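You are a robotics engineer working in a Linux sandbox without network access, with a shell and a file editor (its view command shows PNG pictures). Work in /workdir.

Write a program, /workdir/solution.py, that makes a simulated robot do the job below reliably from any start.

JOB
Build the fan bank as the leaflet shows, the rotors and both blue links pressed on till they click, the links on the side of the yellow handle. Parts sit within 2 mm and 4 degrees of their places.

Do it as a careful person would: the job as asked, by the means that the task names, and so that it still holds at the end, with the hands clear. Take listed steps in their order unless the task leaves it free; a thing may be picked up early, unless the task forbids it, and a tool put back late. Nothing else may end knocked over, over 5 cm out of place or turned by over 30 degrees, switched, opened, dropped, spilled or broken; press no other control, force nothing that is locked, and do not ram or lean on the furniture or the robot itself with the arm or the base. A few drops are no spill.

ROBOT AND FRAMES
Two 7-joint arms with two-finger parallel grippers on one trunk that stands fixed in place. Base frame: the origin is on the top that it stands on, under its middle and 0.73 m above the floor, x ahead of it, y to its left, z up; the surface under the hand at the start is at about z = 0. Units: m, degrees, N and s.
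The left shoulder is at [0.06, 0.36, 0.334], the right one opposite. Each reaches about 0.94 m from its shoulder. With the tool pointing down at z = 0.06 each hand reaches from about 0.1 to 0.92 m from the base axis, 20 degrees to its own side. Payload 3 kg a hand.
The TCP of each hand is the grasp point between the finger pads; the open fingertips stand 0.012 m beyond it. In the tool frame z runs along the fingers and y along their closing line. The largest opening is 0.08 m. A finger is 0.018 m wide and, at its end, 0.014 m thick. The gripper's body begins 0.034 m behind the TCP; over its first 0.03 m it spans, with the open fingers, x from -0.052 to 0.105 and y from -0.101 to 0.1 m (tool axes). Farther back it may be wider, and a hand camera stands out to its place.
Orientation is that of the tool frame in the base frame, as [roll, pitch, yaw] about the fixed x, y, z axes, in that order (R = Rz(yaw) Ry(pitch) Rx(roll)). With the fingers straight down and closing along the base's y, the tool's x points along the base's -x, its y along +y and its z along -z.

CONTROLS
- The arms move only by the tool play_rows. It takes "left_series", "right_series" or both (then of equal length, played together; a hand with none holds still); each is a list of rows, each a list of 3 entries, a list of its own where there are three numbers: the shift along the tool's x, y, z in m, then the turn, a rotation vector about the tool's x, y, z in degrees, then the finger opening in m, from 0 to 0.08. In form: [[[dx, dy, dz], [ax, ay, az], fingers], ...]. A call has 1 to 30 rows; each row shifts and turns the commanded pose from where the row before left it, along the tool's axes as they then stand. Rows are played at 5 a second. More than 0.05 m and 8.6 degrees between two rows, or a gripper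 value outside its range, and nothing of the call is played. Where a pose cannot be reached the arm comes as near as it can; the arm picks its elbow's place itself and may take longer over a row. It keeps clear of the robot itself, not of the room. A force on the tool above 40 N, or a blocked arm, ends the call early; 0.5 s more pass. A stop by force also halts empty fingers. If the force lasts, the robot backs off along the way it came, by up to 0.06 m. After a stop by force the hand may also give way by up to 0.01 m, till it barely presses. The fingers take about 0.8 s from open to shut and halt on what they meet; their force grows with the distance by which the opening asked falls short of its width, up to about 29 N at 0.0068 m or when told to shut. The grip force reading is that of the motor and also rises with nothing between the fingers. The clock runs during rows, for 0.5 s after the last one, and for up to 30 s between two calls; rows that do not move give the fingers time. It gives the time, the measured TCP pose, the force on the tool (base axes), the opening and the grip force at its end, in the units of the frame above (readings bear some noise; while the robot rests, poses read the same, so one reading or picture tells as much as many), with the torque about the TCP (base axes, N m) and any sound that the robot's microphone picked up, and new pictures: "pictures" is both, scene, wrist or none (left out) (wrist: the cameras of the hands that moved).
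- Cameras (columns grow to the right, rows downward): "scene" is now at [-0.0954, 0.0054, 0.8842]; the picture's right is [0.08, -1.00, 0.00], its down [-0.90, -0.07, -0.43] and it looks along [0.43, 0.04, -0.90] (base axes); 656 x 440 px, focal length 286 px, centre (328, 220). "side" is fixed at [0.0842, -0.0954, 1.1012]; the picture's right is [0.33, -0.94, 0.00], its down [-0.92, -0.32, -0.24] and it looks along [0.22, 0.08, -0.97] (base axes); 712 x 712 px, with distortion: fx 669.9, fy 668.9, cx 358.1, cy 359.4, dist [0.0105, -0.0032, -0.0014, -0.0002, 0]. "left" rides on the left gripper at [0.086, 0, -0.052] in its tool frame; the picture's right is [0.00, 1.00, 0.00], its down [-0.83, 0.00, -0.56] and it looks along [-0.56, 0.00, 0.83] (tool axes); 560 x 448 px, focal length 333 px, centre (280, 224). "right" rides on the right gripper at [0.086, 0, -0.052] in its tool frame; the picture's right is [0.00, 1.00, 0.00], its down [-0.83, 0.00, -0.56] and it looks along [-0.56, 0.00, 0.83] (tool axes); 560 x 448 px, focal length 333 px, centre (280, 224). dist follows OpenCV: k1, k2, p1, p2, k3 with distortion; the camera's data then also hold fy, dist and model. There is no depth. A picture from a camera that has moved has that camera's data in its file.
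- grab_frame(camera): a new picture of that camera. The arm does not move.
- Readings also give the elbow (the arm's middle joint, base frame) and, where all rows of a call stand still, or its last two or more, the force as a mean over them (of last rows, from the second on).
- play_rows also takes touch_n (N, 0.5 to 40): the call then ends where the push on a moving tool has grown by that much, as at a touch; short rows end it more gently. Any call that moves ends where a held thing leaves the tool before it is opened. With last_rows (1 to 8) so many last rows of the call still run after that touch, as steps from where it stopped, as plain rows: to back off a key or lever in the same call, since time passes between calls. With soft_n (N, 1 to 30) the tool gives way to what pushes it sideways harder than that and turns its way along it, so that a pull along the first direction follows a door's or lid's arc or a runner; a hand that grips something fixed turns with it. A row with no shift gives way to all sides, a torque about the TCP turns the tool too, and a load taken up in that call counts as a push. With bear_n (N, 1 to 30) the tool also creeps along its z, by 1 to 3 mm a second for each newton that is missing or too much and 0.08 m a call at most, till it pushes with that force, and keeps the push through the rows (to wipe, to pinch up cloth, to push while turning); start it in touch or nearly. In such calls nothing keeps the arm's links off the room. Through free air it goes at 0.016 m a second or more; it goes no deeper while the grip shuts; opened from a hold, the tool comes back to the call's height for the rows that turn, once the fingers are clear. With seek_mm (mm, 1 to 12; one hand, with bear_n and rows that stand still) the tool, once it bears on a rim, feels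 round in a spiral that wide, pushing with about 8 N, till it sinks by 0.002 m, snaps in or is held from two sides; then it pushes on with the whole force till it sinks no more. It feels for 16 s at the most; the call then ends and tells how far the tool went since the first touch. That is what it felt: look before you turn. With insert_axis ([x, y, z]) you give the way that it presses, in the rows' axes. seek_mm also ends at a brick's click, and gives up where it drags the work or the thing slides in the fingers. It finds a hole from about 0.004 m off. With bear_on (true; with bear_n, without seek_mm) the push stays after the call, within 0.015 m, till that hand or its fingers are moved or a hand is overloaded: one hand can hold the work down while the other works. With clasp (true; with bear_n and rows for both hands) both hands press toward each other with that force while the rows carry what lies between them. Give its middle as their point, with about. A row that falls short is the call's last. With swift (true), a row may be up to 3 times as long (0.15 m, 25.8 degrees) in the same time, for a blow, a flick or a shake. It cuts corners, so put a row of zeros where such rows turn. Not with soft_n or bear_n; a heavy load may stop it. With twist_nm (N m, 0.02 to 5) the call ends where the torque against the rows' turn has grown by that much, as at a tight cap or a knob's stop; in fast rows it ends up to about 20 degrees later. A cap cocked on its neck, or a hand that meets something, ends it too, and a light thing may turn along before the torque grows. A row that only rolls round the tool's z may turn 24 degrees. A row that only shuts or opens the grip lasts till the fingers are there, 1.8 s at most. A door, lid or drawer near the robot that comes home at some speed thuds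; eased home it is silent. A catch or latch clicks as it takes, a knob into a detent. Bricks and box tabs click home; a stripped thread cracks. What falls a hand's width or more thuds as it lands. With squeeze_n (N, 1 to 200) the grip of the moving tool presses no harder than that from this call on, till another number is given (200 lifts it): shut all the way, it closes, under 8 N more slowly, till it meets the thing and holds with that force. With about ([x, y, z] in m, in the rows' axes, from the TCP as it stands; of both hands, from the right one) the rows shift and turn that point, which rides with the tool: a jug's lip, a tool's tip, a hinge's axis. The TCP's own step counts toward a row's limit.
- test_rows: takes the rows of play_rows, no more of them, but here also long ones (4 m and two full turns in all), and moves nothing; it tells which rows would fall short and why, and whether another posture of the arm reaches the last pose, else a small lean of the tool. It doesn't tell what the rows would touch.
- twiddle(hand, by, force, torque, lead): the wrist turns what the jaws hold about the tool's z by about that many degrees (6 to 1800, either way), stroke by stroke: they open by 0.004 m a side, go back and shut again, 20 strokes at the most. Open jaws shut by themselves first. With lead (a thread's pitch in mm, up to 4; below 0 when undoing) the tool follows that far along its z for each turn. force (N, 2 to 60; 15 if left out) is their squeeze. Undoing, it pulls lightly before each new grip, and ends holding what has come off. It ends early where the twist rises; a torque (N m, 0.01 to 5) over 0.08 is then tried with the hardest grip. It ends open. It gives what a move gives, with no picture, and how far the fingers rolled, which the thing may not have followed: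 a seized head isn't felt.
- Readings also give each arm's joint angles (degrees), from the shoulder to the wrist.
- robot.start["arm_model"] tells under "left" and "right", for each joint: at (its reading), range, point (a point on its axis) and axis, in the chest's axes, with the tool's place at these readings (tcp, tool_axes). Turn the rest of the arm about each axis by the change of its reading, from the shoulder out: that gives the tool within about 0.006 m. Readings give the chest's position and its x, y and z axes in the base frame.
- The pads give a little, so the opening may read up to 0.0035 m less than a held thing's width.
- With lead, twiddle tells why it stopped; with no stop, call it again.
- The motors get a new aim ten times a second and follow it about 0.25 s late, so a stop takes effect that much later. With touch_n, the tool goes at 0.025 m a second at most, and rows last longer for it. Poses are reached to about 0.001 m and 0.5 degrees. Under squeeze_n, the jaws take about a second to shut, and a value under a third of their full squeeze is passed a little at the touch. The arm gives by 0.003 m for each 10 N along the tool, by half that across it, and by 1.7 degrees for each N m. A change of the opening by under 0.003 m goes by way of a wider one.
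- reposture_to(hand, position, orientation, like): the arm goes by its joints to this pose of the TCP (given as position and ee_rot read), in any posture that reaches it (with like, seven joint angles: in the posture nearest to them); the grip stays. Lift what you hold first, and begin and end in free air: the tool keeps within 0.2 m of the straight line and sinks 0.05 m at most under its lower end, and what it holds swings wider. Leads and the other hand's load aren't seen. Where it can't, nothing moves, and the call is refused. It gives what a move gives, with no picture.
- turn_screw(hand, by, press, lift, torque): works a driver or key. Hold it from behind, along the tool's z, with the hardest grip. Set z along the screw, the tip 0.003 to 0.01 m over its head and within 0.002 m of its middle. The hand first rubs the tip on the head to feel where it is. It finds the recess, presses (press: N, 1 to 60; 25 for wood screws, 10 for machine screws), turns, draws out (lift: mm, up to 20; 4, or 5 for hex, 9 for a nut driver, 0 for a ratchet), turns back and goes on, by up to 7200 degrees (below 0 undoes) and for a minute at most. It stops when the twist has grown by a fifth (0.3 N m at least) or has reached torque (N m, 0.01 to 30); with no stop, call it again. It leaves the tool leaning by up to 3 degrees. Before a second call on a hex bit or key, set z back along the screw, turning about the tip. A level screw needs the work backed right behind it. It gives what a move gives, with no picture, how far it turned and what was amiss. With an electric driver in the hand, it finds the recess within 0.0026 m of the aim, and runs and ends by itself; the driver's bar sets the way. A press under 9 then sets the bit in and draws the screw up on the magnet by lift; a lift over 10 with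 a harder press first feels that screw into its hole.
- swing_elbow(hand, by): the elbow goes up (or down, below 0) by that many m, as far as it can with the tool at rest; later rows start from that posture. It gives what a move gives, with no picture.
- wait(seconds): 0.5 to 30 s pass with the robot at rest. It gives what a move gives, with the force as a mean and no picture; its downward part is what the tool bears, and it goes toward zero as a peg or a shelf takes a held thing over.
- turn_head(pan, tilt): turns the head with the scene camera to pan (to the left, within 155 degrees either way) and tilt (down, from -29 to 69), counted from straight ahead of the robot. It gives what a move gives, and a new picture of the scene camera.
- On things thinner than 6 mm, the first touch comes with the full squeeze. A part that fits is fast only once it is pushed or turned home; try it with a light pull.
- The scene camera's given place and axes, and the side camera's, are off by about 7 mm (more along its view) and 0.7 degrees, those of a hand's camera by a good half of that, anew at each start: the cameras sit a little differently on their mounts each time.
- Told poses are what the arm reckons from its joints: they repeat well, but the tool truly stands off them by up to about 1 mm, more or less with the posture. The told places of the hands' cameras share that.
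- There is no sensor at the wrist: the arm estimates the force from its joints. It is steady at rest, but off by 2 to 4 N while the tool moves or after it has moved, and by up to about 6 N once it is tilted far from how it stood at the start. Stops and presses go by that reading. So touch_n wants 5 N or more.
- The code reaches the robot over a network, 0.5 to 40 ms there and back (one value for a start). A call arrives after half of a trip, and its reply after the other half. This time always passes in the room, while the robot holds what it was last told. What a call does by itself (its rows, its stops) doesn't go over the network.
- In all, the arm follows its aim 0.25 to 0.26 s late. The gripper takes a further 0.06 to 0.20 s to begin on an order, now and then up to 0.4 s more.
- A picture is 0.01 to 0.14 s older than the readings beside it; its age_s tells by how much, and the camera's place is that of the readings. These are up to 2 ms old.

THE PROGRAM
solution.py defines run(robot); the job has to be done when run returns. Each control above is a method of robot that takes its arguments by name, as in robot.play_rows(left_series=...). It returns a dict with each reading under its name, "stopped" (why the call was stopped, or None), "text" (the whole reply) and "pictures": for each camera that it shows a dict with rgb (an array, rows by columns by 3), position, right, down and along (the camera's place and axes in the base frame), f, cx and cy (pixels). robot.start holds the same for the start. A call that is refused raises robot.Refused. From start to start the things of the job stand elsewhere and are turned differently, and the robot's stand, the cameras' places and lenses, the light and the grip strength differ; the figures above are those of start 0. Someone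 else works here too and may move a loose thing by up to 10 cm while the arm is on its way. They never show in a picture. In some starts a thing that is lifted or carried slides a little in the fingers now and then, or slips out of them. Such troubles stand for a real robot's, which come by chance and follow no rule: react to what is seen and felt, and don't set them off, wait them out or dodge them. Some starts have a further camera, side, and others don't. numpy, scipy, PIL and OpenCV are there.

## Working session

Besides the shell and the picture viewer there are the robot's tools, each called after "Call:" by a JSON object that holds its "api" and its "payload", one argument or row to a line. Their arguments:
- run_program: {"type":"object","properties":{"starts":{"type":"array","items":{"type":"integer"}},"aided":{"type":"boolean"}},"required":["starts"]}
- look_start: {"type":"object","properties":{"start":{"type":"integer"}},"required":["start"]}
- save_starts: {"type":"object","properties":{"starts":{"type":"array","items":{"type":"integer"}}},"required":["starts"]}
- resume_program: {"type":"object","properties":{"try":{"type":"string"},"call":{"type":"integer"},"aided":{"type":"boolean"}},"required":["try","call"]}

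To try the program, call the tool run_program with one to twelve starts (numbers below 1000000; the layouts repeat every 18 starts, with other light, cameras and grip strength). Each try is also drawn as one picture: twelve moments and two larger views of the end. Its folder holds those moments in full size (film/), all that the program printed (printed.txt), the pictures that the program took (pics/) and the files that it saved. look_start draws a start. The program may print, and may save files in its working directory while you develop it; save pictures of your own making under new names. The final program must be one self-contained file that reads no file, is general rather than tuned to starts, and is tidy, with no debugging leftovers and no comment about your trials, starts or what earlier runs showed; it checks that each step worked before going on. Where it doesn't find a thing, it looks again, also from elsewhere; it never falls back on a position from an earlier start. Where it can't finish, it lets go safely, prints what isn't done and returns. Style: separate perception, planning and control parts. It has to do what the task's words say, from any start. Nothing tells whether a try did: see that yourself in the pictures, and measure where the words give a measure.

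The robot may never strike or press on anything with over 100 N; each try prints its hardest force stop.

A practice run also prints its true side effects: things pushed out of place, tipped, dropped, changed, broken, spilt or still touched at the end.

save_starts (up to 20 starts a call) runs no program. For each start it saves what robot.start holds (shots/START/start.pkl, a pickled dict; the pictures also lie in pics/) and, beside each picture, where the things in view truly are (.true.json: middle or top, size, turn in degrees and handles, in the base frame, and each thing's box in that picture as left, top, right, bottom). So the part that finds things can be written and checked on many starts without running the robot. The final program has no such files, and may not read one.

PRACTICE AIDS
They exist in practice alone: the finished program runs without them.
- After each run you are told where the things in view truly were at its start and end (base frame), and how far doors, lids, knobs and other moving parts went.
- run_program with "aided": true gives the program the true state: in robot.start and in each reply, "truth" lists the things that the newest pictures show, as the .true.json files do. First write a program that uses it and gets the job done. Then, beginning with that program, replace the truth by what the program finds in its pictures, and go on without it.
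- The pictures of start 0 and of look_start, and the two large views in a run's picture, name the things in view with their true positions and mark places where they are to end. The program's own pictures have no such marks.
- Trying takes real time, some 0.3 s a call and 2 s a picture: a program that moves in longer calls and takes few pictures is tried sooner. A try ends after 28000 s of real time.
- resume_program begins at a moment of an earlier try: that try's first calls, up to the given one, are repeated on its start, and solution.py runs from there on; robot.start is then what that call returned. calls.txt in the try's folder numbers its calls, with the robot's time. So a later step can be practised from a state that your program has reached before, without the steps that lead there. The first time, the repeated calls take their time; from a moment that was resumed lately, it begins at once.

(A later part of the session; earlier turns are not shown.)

```bash
cd /workdir; sed -n '8,80p' runs/027_start617/log.txt | cut -c1-210; ls runs/027_start617/pics | tail -30; cat dev/mont.py; cat dev/tools.py
```

```text
[68 92s]     sink to 57.8 F7 left 0.0 F [0.3 1.3 1.4]
[69 92s]   v15 follow dust filter [ 451.8 -113.8   25.7] [-0.   0.1  0.1] d[ 0.   0.1 -0.1] [ 0. -0.  0.] 0.73   TRUE [ 446. -115.   32.] y-90.0 t0
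[73 97s]     sink to 41.6 F7 left 0.1 F [-0.8  1.5  2. ]
[74 98s]     grasp True 49.3 34.1
[78 103s] DROP dust filter path 0.71 [-13.7   1.2  63.3] [-0.2  0.2  0.3]
dropped on purpose
[82 106s] v16 stock R(404,-449,33/t0) R(280,-459,33/t0) H(211,259,38/t0) H(378,229,36/t0) H(318,105,38/t0) L(414,-294,18/t90) L(507,-426,18/t89) F(345,-112,38/t15) R(280,-339,33/t0)
[82 106s]    TRUTH [('filter', [338, -113, 43], 16)]
[82 106s] PLAN dust filter [ 345.3 -112.8   38.3] [  0.  -15.4   0.3] left cost 0.7 lean -5 open 64 seat [ 67  21  -3 133 -10  24  74]
[86 114s]   v17 measure dust filter [ 345.4 -112.8   38. ] [ -0.  -16.    0.2] d[ 0.1 -0.  -0.3] [-0.  -0.7 -0.1] 0.80   TRUE [ 338. -113.   43.] y-90.0 t16
[90 118s]     sink to 67.7 F7 left -0.1 F [-1.  -0.2  0.5]
[91 118s]   v18 follow dust filter [ 345.6 -112.6   38.1] [ -0.  -16.1   0.2] d[0.2 0.1 0.2] [ 0. -0.  0.] 0.78   TRUE [ 338. -113.   43.] y-90.0 t16
[95 124s]     sink to 38.5 F7 left -0.2 F [0.4 1.2 2.7]
[96 125s]     grasp True 49.3 34.1
[99 129s] DROP dust filter path 0.79 [-48.    5.5  79.2] [  0.1 -16.1   0.1]
dropped on purpose
[104 134s] v19 stock R(404,-449,33/t0) R(280,-459,33/t0) H(211,259,38/t0) H(378,229,36/t0) H(318,105,38/t0) L(507,-426,18/t89) R(280,-339,33/t0) F(313,-108,31/t9) L(415,-293,18/t90)
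[104 134s]    TRUTH [('filter', [306, -109, 37], 10)]
[104 134s] PLAN dust filter [ 313.5 -108.1   31.8] [ 0.  -9.5  0.6] left cost 2.3 lean 10 open 64 seat [ 55  21  10 132  11  33  56]
[108 142s]   v20 measure dust filter [ 313.2 -108.5   32. ] [-0.1 -9.8  0.6] d[-0.3 -0.4  0.1] [-0.1 -0.2  0. ] 0.80   TRUE [ 306. -109.   37.] y-89.0 t10
[112 146s]     sink to 57.3 F7 left -1.6 F [0.2 1.1 1.2]
[113 146s]   v21 follow dust filter [ 313.1 -108.2   31.9] [-0.1 -9.8  0.7] d[-0.1  0.3 -0.1] [ 0.  -0.   0.1] 0.81   TRUE [ 306. -109.   37.] y-89.0 t10
[118 152s]     sink to 39.3 F7 left 7.3 F [-0.1  2.1  2.2]
the fingers did not get hold of the dust filter
[122 156s] v22 stock R(404,-449,33/t0) R(280,-459,33/t0) H(211,259,38/t0) H(378,229,36/t0) H(318,105,38/t0) L(507,-426,18/t89) R(280,-339,33/t0) F(313,-108,32/t9) L(415,-294,18/t89)
[122 156s]    TRUTH [('filter', [306, -109, 37], 10)]
[122 156s] PLAN dust filter [ 313.4 -108.6   32.3] [-0.1 -9.4  0.6] left cost 3.6 lean 10 open 64 seat [ 54  21  11 132  11  33  56]
[125 163s]   v23 measure dust filter [ 313.  -108.5   32. ] [-0.  -9.8  0.6] d[-0.4  0.1 -0.2] [ 0.1 -0.4  0. ] 0.80   TRUE [ 306. -109.   37.] y-89.0 t10
[129 168s]     sink to 57.3 F7 left -0.2 F [-0.5  0.6 -0.1]
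[130 168s]   v24 follow dust filter [ 313.3 -108.2   32. ] [-0.  -9.8  0.7] d[0.3 0.3 0. ] [-0.   0.   0.1] 0.81   TRUE [ 306. -109.   37.] y-89.0 t10
[135 173s]     sink to 39.5 F7 left 7.2 F [0.2 1.1 1.4]
the fingers did not get hold of the dust filter
[139 177s] v25 stock R(404,-449,33/t0) R(280,-459,33/t0) H(211,259,38/t0) H(378,229,36/t0) L(507,-426,18/t89) R(280,-339,33/t0) L(415,-294,18/t89) F(313,-108,32/t9) H(318,104,38/t0)
[139 177s]    TRUTH [('filter', [306, -109, 37], 10)]
[139 177s] PLAN dust filter [ 313.1 -108.5   32.3] [-0.1 -9.6  0.6] left cost 4.9 lean 10 open 64 seat [ 55  20  10 132  11  32  56]
[142 184s]   v26 measure dust filter [ 313.3 -108.7   32.1] [-0.1 -9.8  0.7] d[ 0.1 -0.2 -0.2] [ 0.  -0.3  0.1] 0.82   TRUE [ 306. -109.   37.] y-89.0 t10
[146 188s]     sink to 57.6 F7 left -0.2 F [0.8 1.4 1.7]
[147 188s]   v27 follow dust filter [ 313.1 -108.3   32. ] [-0.1 -9.8  0.7] d[-0.1  0.4 -0. ] [ 0. -0.  0.] 0.80   TRUE [ 306. -109.   37.] y-89.0 t10
[152 194s]     sink to 39.4 F7 left 7.4 F [-0.1  0.6  1.2]
the fingers did not get hold of the dust filter
[156 198s] v28 stock R(404,-449,33/t0) R(280,-459,33/t0) H(211,259,38/t0) H(378,229,36/t0) L(507,-426,18/t89) L(415,-294,18/t89) F(312,-108,31/t9) H(317,104,38/t0) R(280,-338,33/t0)
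[156 198s]    TRUTH [('filter', [306, -109, 37], 10)]
[156 198s] PLAN dust filter [ 312.8 -108.4   32. ] [-0.1 -9.5  0.6] left cost 5.1 lean -10 open 64 seat [  15   31   48  132  -23   34 -100]
[161 209s]   v29 measure dust filter [ 313.4 -108.6   31.7] [ 0.  -9.7  0.5] d[ 0.6 -0.1 -0.3] [ 0.1 -0.2 -0.1] 0.81   TRUE [ 306. -109.   37.] y-89.0 t10
[165 214s]     sink to 56.8 F7 left -0.0 F [0.  2.4 1.6]
[166 214s]   v30 follow dust filter [ 313.5 -108.6   31.6] [  0.  -10.    0.6] d[ 0.  -0.1 -0.1] [ 0.  -0.2  0.1] 0.83   TRUE [ 306. -109.   37.] y-89.0 t10
[171 219s]     sink to 38.9 F7 left 7.6 F [-0.9  2.1  1.3]
the fingers did not get hold of the dust filter
[176 225s] v31 stock R(404,-449,33/t0) R(280,-459,33/t0) H(211,259,38/t0) H(378,229,36/t0) L(507,-426,18/t89) L(415,-294,18/t89) H(317,104,38/t0) F(313,-108,32/t9) R(280,-338,33/t0)
[176 225s]    TRUTH [('filter', [306, -109, 37], 10)]
[176 225s] PLAN dust filter [ 313.4 -108.3   32.1] [ 0.3 -9.8  0.6] left cost 3.8 lean 18 open 64 seat [ 51  22  12 129  18  39  48]
[180 234s]   v32 measure dust filter [ 313.5 -108.6   31.6] [-0.1 -9.4  0.7] d[ 0.1 -0.3 -0.5] [-0.3  0.3  0. ] 0.80   TRUE [ 306. -109.   37.] y-89.0 t10
[184 238s]     sink to 57.5 F7 left 0.1 F [0.2 2.3 0.4]
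[185 238s]   v33 follow dust filter [ 313.  -108.4   31.6] [-0.1 -9.4  0.7] d[-0.5  0.2 -0. ] [-0. -0. -0.] 0.84   TRUE [ 306. -109.   37.] y-89.0 t10
[190 244s]     sink to 39.9 F7 left 7.6 F [1.8 1.5 1.9]
the fingers did not get hold of the dust filter
[194 248s] v34 stock R(404,-449,33/t0) R(280,-459,33/t0) H(211,259,38/t0) H(378,229,36/t0) L(507,-426,18/t89) H(317,104,38/t0) F(313,-108,31/t9) R(280,-338,33/t0) L(415,-293,18/t90)
[194 248s]    TRUTH [('filter', [306, -109, 37], 10)]
[194 248s] PLAN dust filter [ 313.3 -108.3   31.8] [-0.  -9.5  0.6] left cost 5.4 lean 18 open 64 seat [ 50  22  14 129  18  39  48]
[197 255s]   v35 measure dust filter [ 313.2 -108.2   31.5] [-0.1 -9.3  0.7] d[-0.1  0.2 -0.3] [-0.   0.3  0.1] 0.80   TRUE [ 306. -109.   37.] y-89.0 t10
[201 260s]     sink to 57.2 F7 left -0.2 F [-0.4  1.9  2.6]
[202 260s]   v36 follow dust filter [ 313.2 -108.5   31.5] [-0.  -9.3  0.5] d[-0.1 -0.3 -0.1] [ 0.  -0.1 -0.2] 0.83   TRUE [ 306. -109.   37.] y-89.0 t10
[207 265s]     sink to 39.8 F7 left 7.6 F [-0.9  0.9  3. ]
the fingers did not get hold of the dust filter
[207 265s] Traceback (most recent call last):
  File "solution.py", line 2041, in work
    self.move(self.next_part(kind))
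    ~~~~~~~~~^^^^^^^^^^^^^^^^^^^^^^
  File "solution.py", line 2080, in move
    self.take(part, plan.grip)
    ~~~~~~~~~^^^^^^^^^^^^^^^^^
  File "solution.py", line 2152, in take
    raise Trouble(f"the fingers did not get hold of the {part.kind.name}")
145_left.json
145_left.png
149_left.json
149_left.png
154_left.json
154_left.png
164_left.json
164_left.png
168_left.json
168_left.png
173_left.json
173_left.png
183_left.json
183_left.png
189_left.json
189_left.png
194_left.json
194_left.png
205_left.json
205_left.png
210_left.json
210_left.png
215_left.json
215_left.png
225_left.json
225_left.png
228_left.json
228_left.png
234_left.json
234_left.png
import sys,pickle,cv2,numpy as np,os
# usage: mont.py out dir cols scale names...
out,d,cols,sc=sys.argv[1],sys.argv[2],int(sys.argv[3]),float(sys.argv[4])
ims=[]
for n in sys.argv[5:]:
    if n.endswith('.png'): im=cv2.imread(os.path.join(d,n))
    else: im=pickle.load(open(os.path.join(d,n+'.pkl'),'rb'))['rgb'][::-1,::-1,::-1].copy()
    im=cv2.resize(im,None,fx=sc,fy=sc,interpolation=cv2.INTER_CUBIC if sc>1 else cv2.INTER_AREA)
    cv2.putText(im,n,(5,20),0,0.6,(0,0,255),2); ims.append(im)
H=max(i.shape[0] for i in ims);W=max(i.shape[1] for i in ims)
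ims=[cv2.copyMakeBorder(i,0,H-i.shape[0],0,W-i.shape[1],0) for i in ims]
while len(ims)%cols: ims.append(np.zeros_like(ims[0]))
cv2.imwrite('v/'+out+'.png',np.vstack([np.hstack(ims[i:i+cols]) for i in range(0,len(ims),cols)]))
import pickle,glob,os,json,time,sys
np.set_printoptions(precision=2,suppress=True,linewidth=170)
def draw(view,outlines,pose,sc=2,box=None,im=None):
    im=cv2.resize(view.rgb[...,::-1],None,fx=sc,fy=sc,interpolation=cv2.INTER_CUBIC) if im is None else im[::-1,::-1].copy()
    m=Matches(view,outlines,pose,2); px=view.project(pose(m.points)); h=Fit(view,outlines,pose).support>0.4
    for p,ok in zip(px,h):
        q=(p+0.5)*sc-0.5
        cv2.circle(im,(int(q[0]*16),int(q[1]*16)),14,(0,255,0) if ok else (0,0,255),-1,cv2.LINE_AA,4)
    if box is not None and len(px):
        c=(px.min(0)+px.max(0))/2*sc; w,h=box
        im=cv2.getRectSubPix(im,(w,h),(float(c[0]),float(c[1])))
    return im[::-1,::-1].copy()
def grid(ims,cols,name='a'):
    H=max(i.shape[0] for i in ims);W=max(i.shape[1] for i in ims)
    ims=[cv2.copyMakeBorder(i,0,H-i.shape[0],0,W-i.shape[1],0) for i in ims]
    while len(ims)%cols: ims.append(np.zeros_like(ims[0]))
    cv2.imwrite('/workdir/v/'+name+'.png',np.vstack([np.hstack(ims[i:i+cols]) for i in range(0,len(ims),cols)]))
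def load(f): return pickle.load(open(f,'rb'))
def ps(p): return 'None' if p is None else '%s %s'%((p.p*1000).round(1),Rotation.from_matrix(p.R).as_euler('xyz',degrees=True).round(1))
def dp(a,b): return 'None' if b is None else 'd%s %s'%((a.step_to(b)[:3]*1000).round(1),np.degrees(a.step_to(b)[3:]).round(1))
def truth(s):
    th={}
    for f in glob.glob(f'/workdir/shots/{s%18}/pics/*.true.json'):
        for t in json.load(open(f))['things']: th[(t['name'],tuple(t['centre']))]=t
    return list(th.values())
class Shot:
    def __init__(s,run,n,mount=None):
        d=s.d=load('/workdir/runs/%s/v%03d.pkl'%(run,n)); s.tool=Pose(*d['tool']); s.w=d['w']; s.mount=mount or Pose(*d['mount'])
        s.view=View(d,s.tool@s.mount,finger_blockers(s.tool,s.w))
        s.bench=b=Bench(Pose(*d['board']),Pose(*d['leaf'])); b.loose=[Part(KINDS[k],Pose(*p)) for k,p in d['loose']]
        if 'carrier' in d: b.carrier=Pose(*d['carrier'])
        b.fitted=[(KINDS[k],i) for k,i in d['fitted']]
        s.load=d['load'] and Part(KINDS[d['load'][0]],Pose(*d['load'][1]))
```

```bash
cd /workdir && for s in 618 619 620; do echo == $s; grep -B4 -A6 "not where\|has moved" runs/027_start$s/log.txt | cut -c1-200; done
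```

```text
== 618
[452 566s]   SEATED rotor 0
[458 575s] v72 stock L(343,-537,7/t0) L(209,-159,4/t90) R(326,-294,43/t0)
[458 575s] PLAN rotor [ 326.3 -294.1   43.6] [ 0.  0. -0.] left cost 0.8 lean 0 open 45 seat [ 55  47  16  88 -16  48 -13]
[464 586s]   v73 measure rotor None None 0.21 
the rotor is not where it was seen
[467 588s] v74 stock L(211,-167,18/t90) L(346,-533,4/t90)
[467 588s]    TRUTH [('rotor', [288, -297, 28], 6), ('rotor', [301, -209, 36], 0), ('rotor', [326, -292, 42], 26)]
[473 599s] v75 stock L(211,-167,18/t90) L(346,-533,4/t90) R(326,-296,52/t0)
[473 599s] PLAN rotor [ 326.7 -296.5   53. ] [ 0. -0.  0.] left cost 0.8 lean 0 open 45 seat [ 55  47  16  87 -16  48 -13]
[479 609s]   v76 measure rotor [ 327.1 -296.7   49.3] [24.6  6.7  1.5] d[ 0.4 -0.2 -3.7] [24.5  6.9 -0. ] 0.88   TRUE [ 326. -292.   42.] y-31.0 t26
[479 609s] PLAN rotor [ 327.1 -296.7   49.3] [24.6  6.7  1.5] left cost 0.8 lean 7 open 45 seat [ 59  61  13  56  -6  83 -49]
== 619
[481 555s] v79 stock R(279,-309,33/t0) R(404,-298,33/t0) L(413,-155,18/t90) L(474,-279,18/t89) R(306,-61,66/t0)
[481 555s]    TRUTH [('rotor', [309, -66, 51], 14), ('rotor', [280, -310, 24], 0), ('rotor', [405, -300, 24], 0)]
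[481 555s] PLAN rotor [306.2 -61.8  67. ] [-0. -0.  0.] left cost 0.4 lean 0 open 45 seat [ 54  17   6 139  -4  24  63]
[486 561s]   v80 measure rotor None None 0.43 
the rotor is not where it was seen
[489 564s] v81 stock R(404,-298,33/t0) L(474,-279,18/t89) R(279,-309,33/t0) R(303,-63,66/t0) L(412,-156,18/t90)
[489 564s]    TRUTH [('rotor', [309, -66, 51], 14), ('rotor', [280, -310, 24], 0), ('rotor', [405, -300, 24], 0)]
[489 564s] PLAN rotor [303.9 -63.1  67. ] [-0. -0.  0.] left cost 0.4 lean 0 open 45 seat [ 47  17  12 139  -9  24 -54]
[493 569s]   v82 measure rotor None None 0.38 
the rotor is not where it was seen
[496 572s] v83 stock R(279,-309,33/t0) R(306,-62,66/t0) R(404,-298,33/t0) L(413,-155,18/t90) L(474,-279,18/t89)
[496 572s]    TRUTH [('rotor', [309, -66, 51], 14), ('rotor', [280, -310, 24], 0), ('rotor', [405, -300, 24], 0)]
[496 572s] PLAN rotor [306.6 -62.2  67. ] [-0. -0. -0.] left cost 0.4 lean 0 open 45 seat [ 29  20  28 139 -22  26 -75]
[499 576s]   v84 measure rotor [306.1 -64.9  60.8] [ -8.  -11.3   0.8] d[-0.5 -2.8 -6.2] [ -7.9 -11.4   0. ] 0.83   TRUE [309. -66.  51.] y-84.0 t14
[499 576s] PLAN rotor [306.1 -64.9  60.8] [ -8.  -11.3   0.8] left cost 0.5 lean -1 open 45 seat [ 66  15  -8 146 -27   7 -36]
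[503 580s]   v85 measure rotor [305.9 -65.   60.1] [ -8.5 -11.5   0.9] d[-0.2 -0.1 -0.7] [-0.4 -0.2 -0. ] 0.86   TRUE [309. -66.  51.] y-84.0 t14
== 620
[114 152s]   v20 measure dust filter [306.6  34.1  36.8] [-0.   0.1  3.3] d[-0.  -0.5 -0.1] [-0.   0.1 -0. ] 0.74   TRUE [300.  34.  43.] y-87.0 t0
[115 153s]     sink to 68.9 F7 left -0.5 F [ 0.5  1.  -1. ]
[116 153s]   v21 measure dust filter [306.2  34.1  34.2] [-0.1  2.7  3. ] d[-0.4 -0.  -2.6] [-0.2  2.6 -0.3] 0.59   TRUE [300.  34.  43.] y-87.0 t0
[116 153s]   v21 follow dust filter [306.2  34.1  34.2] [-0.1  2.7  3. ] d[-0.4 -0.  -2.6] [-0.2  2.6 -0.3] 0.59   TRUE [300.  34.  43.] y-87.0 t0
the dust filter has moved
[120 157s] v22 stock R(405,-299,33/t0) R(280,-309,33/t0) H(308,389,35/t0) H(500,332,38/t0) L(516,-316,18/t89) H(284,263,39/t0) F(306,34,36/t0) R(280,-189,33/t0) L(186,-164,4/t89)
[120 157s]    TRUTH [('filter', [300, 34, 43], 0)]
[120 157s] PLAN dust filter [306.4  34.7  36.9] [0.  0.1 3.2] right cost 0.9 lean 20 open 64 seat [ 49  14  10 141  23  39  37]
[123 164s]   v23 measure dust filter [306.3  34.2  37. ] [-0.   0.1  3.3] d[-0.  -0.5  0.2] [-0.   0.   0.1] 0.63   TRUE [300.  34.  43.] y-87.0 t0
[127 168s]     sink to 70.0 F7 left 0.2 F [-0.3  1.9 -1.4]
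[128 168s]   v24 follow dust filter [306.2  34.1  37. ] [-0.   0.1  3.2] d[-0.1 -0.   0. ] [ 0.   0.1 -0.1] 0.67   TRUE [300.  34.  43.] y-87.0 t0
--
[395 469s] v64 stock R(405,-299,33/t0) R(281,-309,33/t0) L(186,-164,4/t89) L(515,-316,18/t90)
[395 469s]    TRUTH [('rotor', [297, -140, 39], 27), ('rotor', [280, -310, 24], 0), ('rotor', [405, -300, 24], 0)]
[395 469s] PLAN rotor [ 281.1 -309.6   34. ] [ 0. -0. -0.] left cost 0.7 lean -9 open 45 seat [ 39  51  37  94 -31  40 -34]
[399 476s]   v65 measure rotor None None 0.00 
the rotor is not where it was seen
[403 480s] v66 stock L(186,-164,4/t89) R(405,-299,33/t0) R(320,-242,33/t0) L(515,-316,18/t90)
[403 480s]    TRUTH [('rotor', [297, -140, 39], 27), ('rotor', [320, -243, 24], 0), ('rotor', [405, -300, 24], 0)]
[403 480s] PLAN rotor [ 320.3 -242.6   34. ] [-0.  0.  0.] left cost 0.4 lean 0 open 45 seat [ 58  38  10 102  -9  40 -18]
[406 484s]   v67 measure rotor [ 320.3 -242.9   33.9] [ 0. -0.  0.] d[ 0.  -0.3 -0. ] [ 0. -0. -0.] 0.91   TRUE [ 320. -243.   24.] y-88.0 t0
[410 488s]     sink to 49.5 F7 left -0.3 F [-0.3  0.7  1.9]
[411 488s]   v68 follow rotor [ 320.4 -242.8   33.9] [ 0. -0.  0.] d[ 0.1  0.1 -0. ] [ 0.  0. -0.] 0.83   TRUE [ 320. -243.   24.] y-88.0 t0
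--
[458 537s]   v75 measure rotor [299.6 -59.1  45.9] [-0.  -0.  -0.3] d[-0.  -0.2  0.2] [ 0.  -0.1 -0. ] 0.87   TRUE [300. -59.  36.] y-63.0 t0
[458 537s]   SEATED rotor 0
[458 537s] PLAN rotor [ 296.5 -143.3   34. ] [ 0.  0. -0.] left cost 0.3 lean 0 open 45 seat [ 50  26  14 125 -12  30 -47]
[461 540s]   v76 measure rotor None None 0.21 
the rotor is not where it was seen
[464 543s] v77 stock R(405,-299,33/t0) L(186,-164,4/t89) L(515,-315,18/t90)
[464 543s]    TRUTH [('rotor', [298, -140, 40], 27), ('rotor', [300, -59, 36], 0), ('rotor', [405, -300, 24], 0)]
[464 543s] PLAN rotor [ 405.6 -299.1   34. ] [ 0.  0. -0.] left cost 0.5 lean 0 open 45 seat [ 59  53   5  75  -5  53 -25]
[467 547s]   v78 measure rotor [ 405.6 -299.3   34. ] [ 0. -0. -0.] d[-0.  -0.2 -0. ] [ 0. -0. -0.] 0.90   TRUE [ 405. -300.   24.] y-90.0 t0
[471 552s]     sink to 49.5 F7 left 1.0 F [0.  0.3 1. ]
[472 552s]   v79 follow rotor [ 405.9 -299.5   34. ] [-0.  0. -0.] d[ 0.2 -0.2  0.1] [-0.  0. -0.] 0.85   TRUE [ 405. -300.   24.] y-90.0 t0
--
[573 656s] v95 stock L(515,-315,18/t90) L(186,-164,4/t90)
[577 660s] v96 stock L(515,-315,18/t90) L(186,-164,4/t90) R(299,-142,42/t0)
[577 660s] PLAN rotor [ 299.3 -142.    42.3] [ 0. -0.  0.] left cost 0.6 lean 10 open 45 seat [ 58  28   7 118  -3  45   7]
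[580 664s]   v97 measure rotor None None 0.24 
the rotor is not where it was seen
[583 666s] v98 stock L(515,-315,18/t90) L(186,-164,4/t89)
[583 666s]    TRUTH [('rotor', [298, -140, 40], 27), ('rotor', [300, -59, 36], 0), ('rotor', [301, 35, 36], 0)]
[587 672s] v99 stock L(515,-315,18/t90) L(186,-164,4/t89)
[591 676s] v100 stock L(515,-315,18/t90) L(186,-164,4/t89)
[594 680s] v101 stock L(515,-315,18/t90) L(186,-164,4/t89)
[597 683s] v102 stock L(515,-315,18/t90) L(186,-164,4/t89)
--
[624 713s] v109 stock L(515,-315,18/t90) L(186,-164,4/t89)
[627 716s] v110 stock L(515,-315,18/t90) L(186,-164,4/t89) R(301,-138,34/t0)
[627 716s] PLAN rotor [ 301.3 -138.    34. ] [ 0. -0. -0.] right cost 0.5 lean 9 open 45 seat [ 33   0   9 163  -7  27 -11]
[631 721s]   v111 measure rotor None None 0.39 
the rotor is not where it was seen
[634 724s] v112 stock L(515,-315,18/t90) R(300,-142,39/t0) L(182,-161,7/t0)
[634 724s]    TRUTH [('rotor', [298, -140, 40], 27), ('rotor', [300, -59, 36], 0), ('rotor', [301, 35, 36], 0)]
[634 724s] PLAN rotor [ 300.  -142.2   39. ] [ 0. -0.  0.] right cost 0.5 lean 9 open 45 seat [ 31   0  12 163  -7  26 -11]
[637 728s]   v113 measure rotor [ 299.2 -143.6   46.5] [15.9  0.3  0.3] d[-0.8 -1.4  7.5] [15.9  0.3  0.2] 0.56   TRUE [ 298. -140.   40.] y-109.0 t27
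[637 728s] PLAN rotor [ 299.2 -143.6   46.5] [15.9  0.3  0.3] right cost 0.8 lean 2 open 45 seat [ 23  -3  20 167  45  22 -31]
[641 733s]   v114 measure rotor [ 299.2 -144.5   47.5] [25.8  4.5  0.7] d[-0.  -0.9  1. ] [9.8 4.3 0. ] 0.88   TRUE [ 298. -140.   40.] y-109.0 t27
```

```bash
cd /workdir; python dev/mont.py a runs/027_start620 3 0.9 v076 v098 v110 v111 v113 v114 && python dev/mont.py b runs/027_start617 2 1 v020 v021; cat dev/p3_edges.py
```

```text
# ======================================================================================
# Perception: pictures, and fitting the edges of a model to them
# ======================================================================================

CHANNELS = {
    "r": lambda r, g, b: r,
    "g": lambda r, g, b: g,
    "b": lambda r, g, b: b,
    "light": lambda r, g, b: (r + g + b) / 3,
    "white": lambda r, g, b: np.minimum(r, b),
    "red": lambda r, g, b: r - 0.7 * g - 0.3 * b,
    "blue": lambda r, g, b: b - np.maximum(r, g),
    "yellow": lambda r, g, b: (r + g) / 2 - b,
    "gold": lambda r, g, b: np.minimum(r, 1.25 * g) - 1.5 * b,
    "pink": lambda r, g, b: (r + b) / 2 - g,
    "teal": lambda r, g, b: g - r,
}

# The first and last hue in degrees, and the least saturation.
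COLOURS = {"teal": (155, 202, 0.22), "blue": (207, 250, 0.33), "pale blue": (209, 250, 0.13),
           "yellow": (40, 65, 0.55), "pale yellow": (43, 65, 0.33), "red": (345, 381, 0.45)}

# The share of a model's visible outlines that a picture must bear out: to find the thing, to confirm it where
# it was put, and to follow it where it has just been seen.
GOOD_SHARE, FAIR_SHARE, WEAK_SHARE = 0.55, 0.45, 0.33


class View:
    """One picture with the pose of its camera and the bodies that block its sight."""

    def __init__(self, picture, camera=None, blockers=()):
        self.rgb = np.asarray(picture["rgb"])
        self.camera = camera or told_camera(picture)
        self.focal = np.array([picture["f"], picture.get("fy", picture["f"])], float)
        self.centre = np.array([picture["cx"], picture["cy"]], float) - 0.5
        self.dist = np.array(picture.get("dist", np.zeros(5)), float)
        self.blockers = list(blockers)
        self._channels = {}

    def blocked_by(self, blockers):
        """The same view with more bodies in its way, each a pose and a solid."""
        view = copy.copy(self)
        view.blockers = self.blockers + blockers
        return view

    def within(self, frame):
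        """The same view for poses that are given in this frame."""
        view, back = copy.copy(self), frame.inv()
        view.camera, view.blockers = back @ self.camera, [(back @ pose, solid) for pose, solid in self.blockers]
        return view

    def channel(self, name):
        if name not in self._channels:
            mixed = CHANNELS[name](*cv2.split(self.rgb.astype(np.float32)))
            self._channels[name] = cv2.GaussianBlur(mixed, (0, 0), 0.7)
        return self._channels[name]

    def mask(self, colour):
        first, last, least = COLOURS[colour]
        smooth = cv2.GaussianBlur(self.rgb.astype(np.float32) / 255, (0, 0), 0.8)
        hue, saturation, value = cv2.split(cv2.cvtColor(smooth, cv2.COLOR_RGB2HSV))
        return ((hue - first) % 360 < last - first) & (saturation > least) & (value > 0.1)

    def depth(self, points):
        return self.camera.inv()(points)[..., 2]

    def project(self, points, camera=None):
        local = (camera or self.camera).inv()(points)
        depth = np.maximum(local[..., 2], 1e-3)
        x, y = local[..., 0] / depth, local[..., 1] / depth
        if self.dist.any():
            k1, k2, p1, p2, k3 = self.dist
            r2 = np.minimum(x * x + y * y, 2.0)
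            gain = 1 + r2 * (k1 + r2 * (k2 + r2 * k3))
            x, y = (x * gain + 2 * p1 * x * y + p2 * (r2 + 2 * x * x),
                    y * gain + 2 * p2 * x * y + p1 * (r2 + 2 * y * y))
        return np.stack([x, y], -1) * self.focal + self.centre

    def rays(self, pixels):
        K = np.array([[self.focal[0], 0, self.centre[0]], [0, self.focal[1], self.centre[1]], [0, 0, 1]])
        flat = cv2.undistortPoints(np.asarray(pixels, float).reshape(-1, 1, 2), K, self.dist)[:, 0]
        return unit(np.c_[flat, np.ones(len(flat))] @ self.camera.R.T)

    def on_plane(self, pixels, z):
        rays = self.rays(pixels)
        return self.camera.p + rays * ((z - self.camera.p[2]) / np.minimum(rays[:, 2:], -1e-3))

    def sees(self, points, border=3.0):
        pixels = self.project(points)
        seen = np.all((pixels > border) & (pixels < np.array(self.rgb.shape[1::-1]) - 1 - border), 1)
        for pose, solid in self.blockers:
            back = pose.inv()
            seen &= ~solid.hides(back(self.camera.p), back(points), 1.0 * MM)
        return seen

    def sample(self, channel, pixels):
        return ndimage.map_coordinates(self.channel(channel), [pixels[..., 1], pixels[..., 0]],
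                                       order=1, mode="nearest")


def told_camera(picture):
    axes = np.stack([picture["right"], picture["down"], picture["along"]], 1)
    return Pose(picture["position"], Rotation.from_matrix(axes).as_matrix())


class Outline:
    """The outline of a convex cloud of model points, along which a colour channel steps.

    sign is 1 where the channel is higher inside and -1 where it is lower. Of "this or that" channel the steeper
    step counts, and with no channel any step.
    keep picks the stretches that can be trusted; behind lists solids of the same part that may hide it.
    """

    def __init__(self, vertices, channel=None, sign=1, keep=None, behind=(), spacing=3.0):
        self.vertices, self.channel, self.sign = vertices, channel, sign
        self.keep, self.behind, self.spacing = keep, behind, spacing

    def at(self, pose):
        """The same outline in a frame in which its part has this pose."""
        behind = [Solid(pose(solid.vertices)) for solid in self.behind]
        keep = self.keep and (lambda points: self.keep(pose.inv()(points)))
        return Outline(pose(self.vertices), self.channel, self.sign, keep, behind, self.spacing)

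    def unsigned(self):
        return Outline(self.vertices, None, 1, self.keep, self.behind, self.spacing)

    def hidden_by(self, solids):
        return Outline(self.vertices, self.channel, self.sign, self.keep, [*self.behind, *solids], self.spacing)

    def trace(self, view, pose):
        """Visible points of the outline, in the part's frame, with their outward normals in the picture."""
        world = pose(self.vertices)
        if view.depth(world).min() < 0.005:
            return np.zeros((0, 3)), np.zeros((0, 2))
        pixels = view.project(world)
        ring = cv2.convexHull(pixels.astype(np.float32), returnPoints=False)[:, 0]
        after = np.roll(ring, -1)
        sides = pixels[after] - pixels[ring]
        ends = np.r_[0, np.cumsum(np.linalg.norm(sides, axis=1))]
        count = int(np.clip(ends[-1] / self.spacing, 12, 300))
        at = (np.arange(count) + 0.5) * ends[-1] / count
        k = np.clip(np.searchsorted(ends, at) - 1, 0, len(ring) - 1)
        share = ((at - ends[k]) / np.maximum(ends[k + 1] - ends[k], 1e-9))[:, None]
        points = self.vertices[ring[k]] * (1 - share) + self.vertices[after[k]] * share
        normals = unit(sides[k][:, ::-1] * [1, -1])
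        eye = pose.inv()(view.camera.p)
        seen = view.sees(pose(points))
        for solid in self.behind:
            seen &= ~solid.hides(eye, points, 0.5 * MM)
        if self.keep:
            seen &= self.keep(points)
        return points[seen], normals[seen]


def find_steps(view, outline, pixels, normals, reach):
    """Offset along each normal to the outline's colour step within reach, and how steep that step is."""
    offsets = np.arange(-reach - 1.5, reach + 1.51, 0.5)
    lines = pixels[:, None] + normals[:, None] * offsets[:, None]
    across = normals[:, None, ::-1] * [1, -1]

    def fall(channel):
        profile = sum(view.sample(channel, lines + side * across) for side in (-0.7, 0, 0.7)) / 3
        return (profile[:, :-4] - profile[:, 4:]) / 2

    if outline.channel:
        slope = np.max([outline.sign * fall(channel) for channel in outline.channel.split(" or ")], 0)
    else:
        slope = np.sqrt(sum(fall(channel) ** 2 for channel in "rgb") / 3)
    offsets = offsets[2:-2]
    inner = slope[:, 1:-1]
    peaks = np.where((inner >= slope[:, :-2]) & (inner >= slope[:, 2:]), inner, 0)
    best = (np.sqrt(np.maximum(peaks, 0)) / (1 + (offsets[1:-1] / reach) ** 2)).argmax(1)
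    rows = np.arange(len(best))
    a, b, c = (slope[rows, best + i] for i in range(3))
    fine = np.clip(0.5 * (a - c) / np.minimum(a - 2 * b + c, -1e-6), -0.5, 0.5)
    return offsets[best + 1] + 0.5 * fine, peaks[rows, best]


class Matches:
    """Points of a model's outlines, each with the place in a picture where its edge was found."""

    def __init__(self, view, outlines, pose, reach):
        self.view = view
        parts = [(np.zeros((0, 3)), np.zeros((0, 2)), np.zeros((0, 2)), np.zeros(0))]
        for outline in outlines:
            points, normals = outline.trace(view, pose)
            if len(points):
                pixels = view.project(pose(points))
                offset, steepness = find_steps(view, outline, pixels, normals, reach)
                parts.append((points, normals, pixels + normals * offset[:, None],
                              np.clip((steepness - 1.5) / 4.0, 0, 1)))
        self.points, self.normals, self.found, self.weights = map(np.concatenate, zip(*parts))

    def misses(self, pose, camera=None):
        """By how many pixels each point misses its edge."""
        return dot(self.view.project(pose(self.points), camera) - self.found, self.normals)


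class JointMatches:
    """The matches of one model in several pictures."""

    def __init__(self, views, outlines, pose, reach):
        self.each = [Matches(view, outlines, pose, reach) for view in views]
        self.weights = np.concatenate([matches.weights for matches in self.each])

    def misses(self, pose):
        return np.concatenate([matches.misses(pose) for matches in self.each])


def match(view, outlines, pose, reach):
    return (JointMatches if isinstance(view, list) else Matches)(view, outlines, pose, reach)


class Fit:
    """A model's pose with the share of its visible outlines that the picture bears out, to about slack pixels.

    Its evidence also counts how much is visible. In place of a view, a list of views may be given to any fit.
    """

    def __init__(self, view, outlines, pose, slack=1.1):
        matches = match(view, outlines, pose, round(1.6 * slack))
        self.pose = pose
        self.support = np.sqrt(matches.weights) * np.exp(-(matches.misses(pose) / slack) ** 2)
        self.share = self.support.sum() / max(len(self.support), 40)
        self.evidence = (self.support - 0.4).sum()
        self.good = self.share > GOOD_SHARE


def spread(shift, height, tilt, yaw):
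    """How far a guess may be off: sideways and up in mm, in tilt and yaw in degrees."""
    return np.r_[np.array([shift, shift, height]) * MM, np.radians([tilt, tilt, yaw])]


def robust_step(misses, weights, drift, doubt, reach):
    """The change of the unknowns that brings misses(change) near zero, leaving out stray edges.

    drift is how far the unknowns have come from their guess, and doubt how far that guess may be off.
    """
    count = len(doubt)
    base = misses(np.zeros(count))
    J = np.stack([(misses(1e-5 * e) - base) / 1e-5 for e in np.eye(count)], 1)
    prior, step = np.diag(1 / doubt ** 2), np.zeros(count)
    for cut in np.array([1.5, 1.0, 0.7, 0.6]) * reach:
        trust = weights * np.maximum(1 - ((base + J @ step) / cut) ** 2, 0) ** 2
        step = -np.linalg.solve(J.T @ (J * trust[:, None]) + prior, J.T @ (trust * base) + prior @ drift)
    return step


def fit_model(view, outlines, guess, doubt, reaches=(8, 5, 3, 2, 2), start=None):
    """Pull a model's outlines onto the picture's edges, looking for them so many pixels away in each round."""
    pose = start or guess
    for reach in reaches:
        matches = match(view, outlines, pose, reach)
        pose = pose.nudged(robust_step(lambda step: matches.misses(pose.nudged(step)), matches.weights,
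                                       guess.step_to(pose), doubt, reach))
    return Fit(view, outlines, pose)


def best_fit(view, outlines, guesses, doubt, merit=lambda fit: fit.share):
    """Fit from many guesses, going on with the better ones after each stage."""
    field = [(guess, None) for guess in guesses]
    for reaches in ((10, 6), (5, 3), (3, 2, 2)):
        field = [(guess, fit_model(view, outlines, guess, doubt, reaches, fit and fit.pose)) for guess, fit in field]
        field = sorted(field, key=lambda entry: -merit(entry[1]))[:max(3, len(field) // 3)]
    return field[0][1]
```

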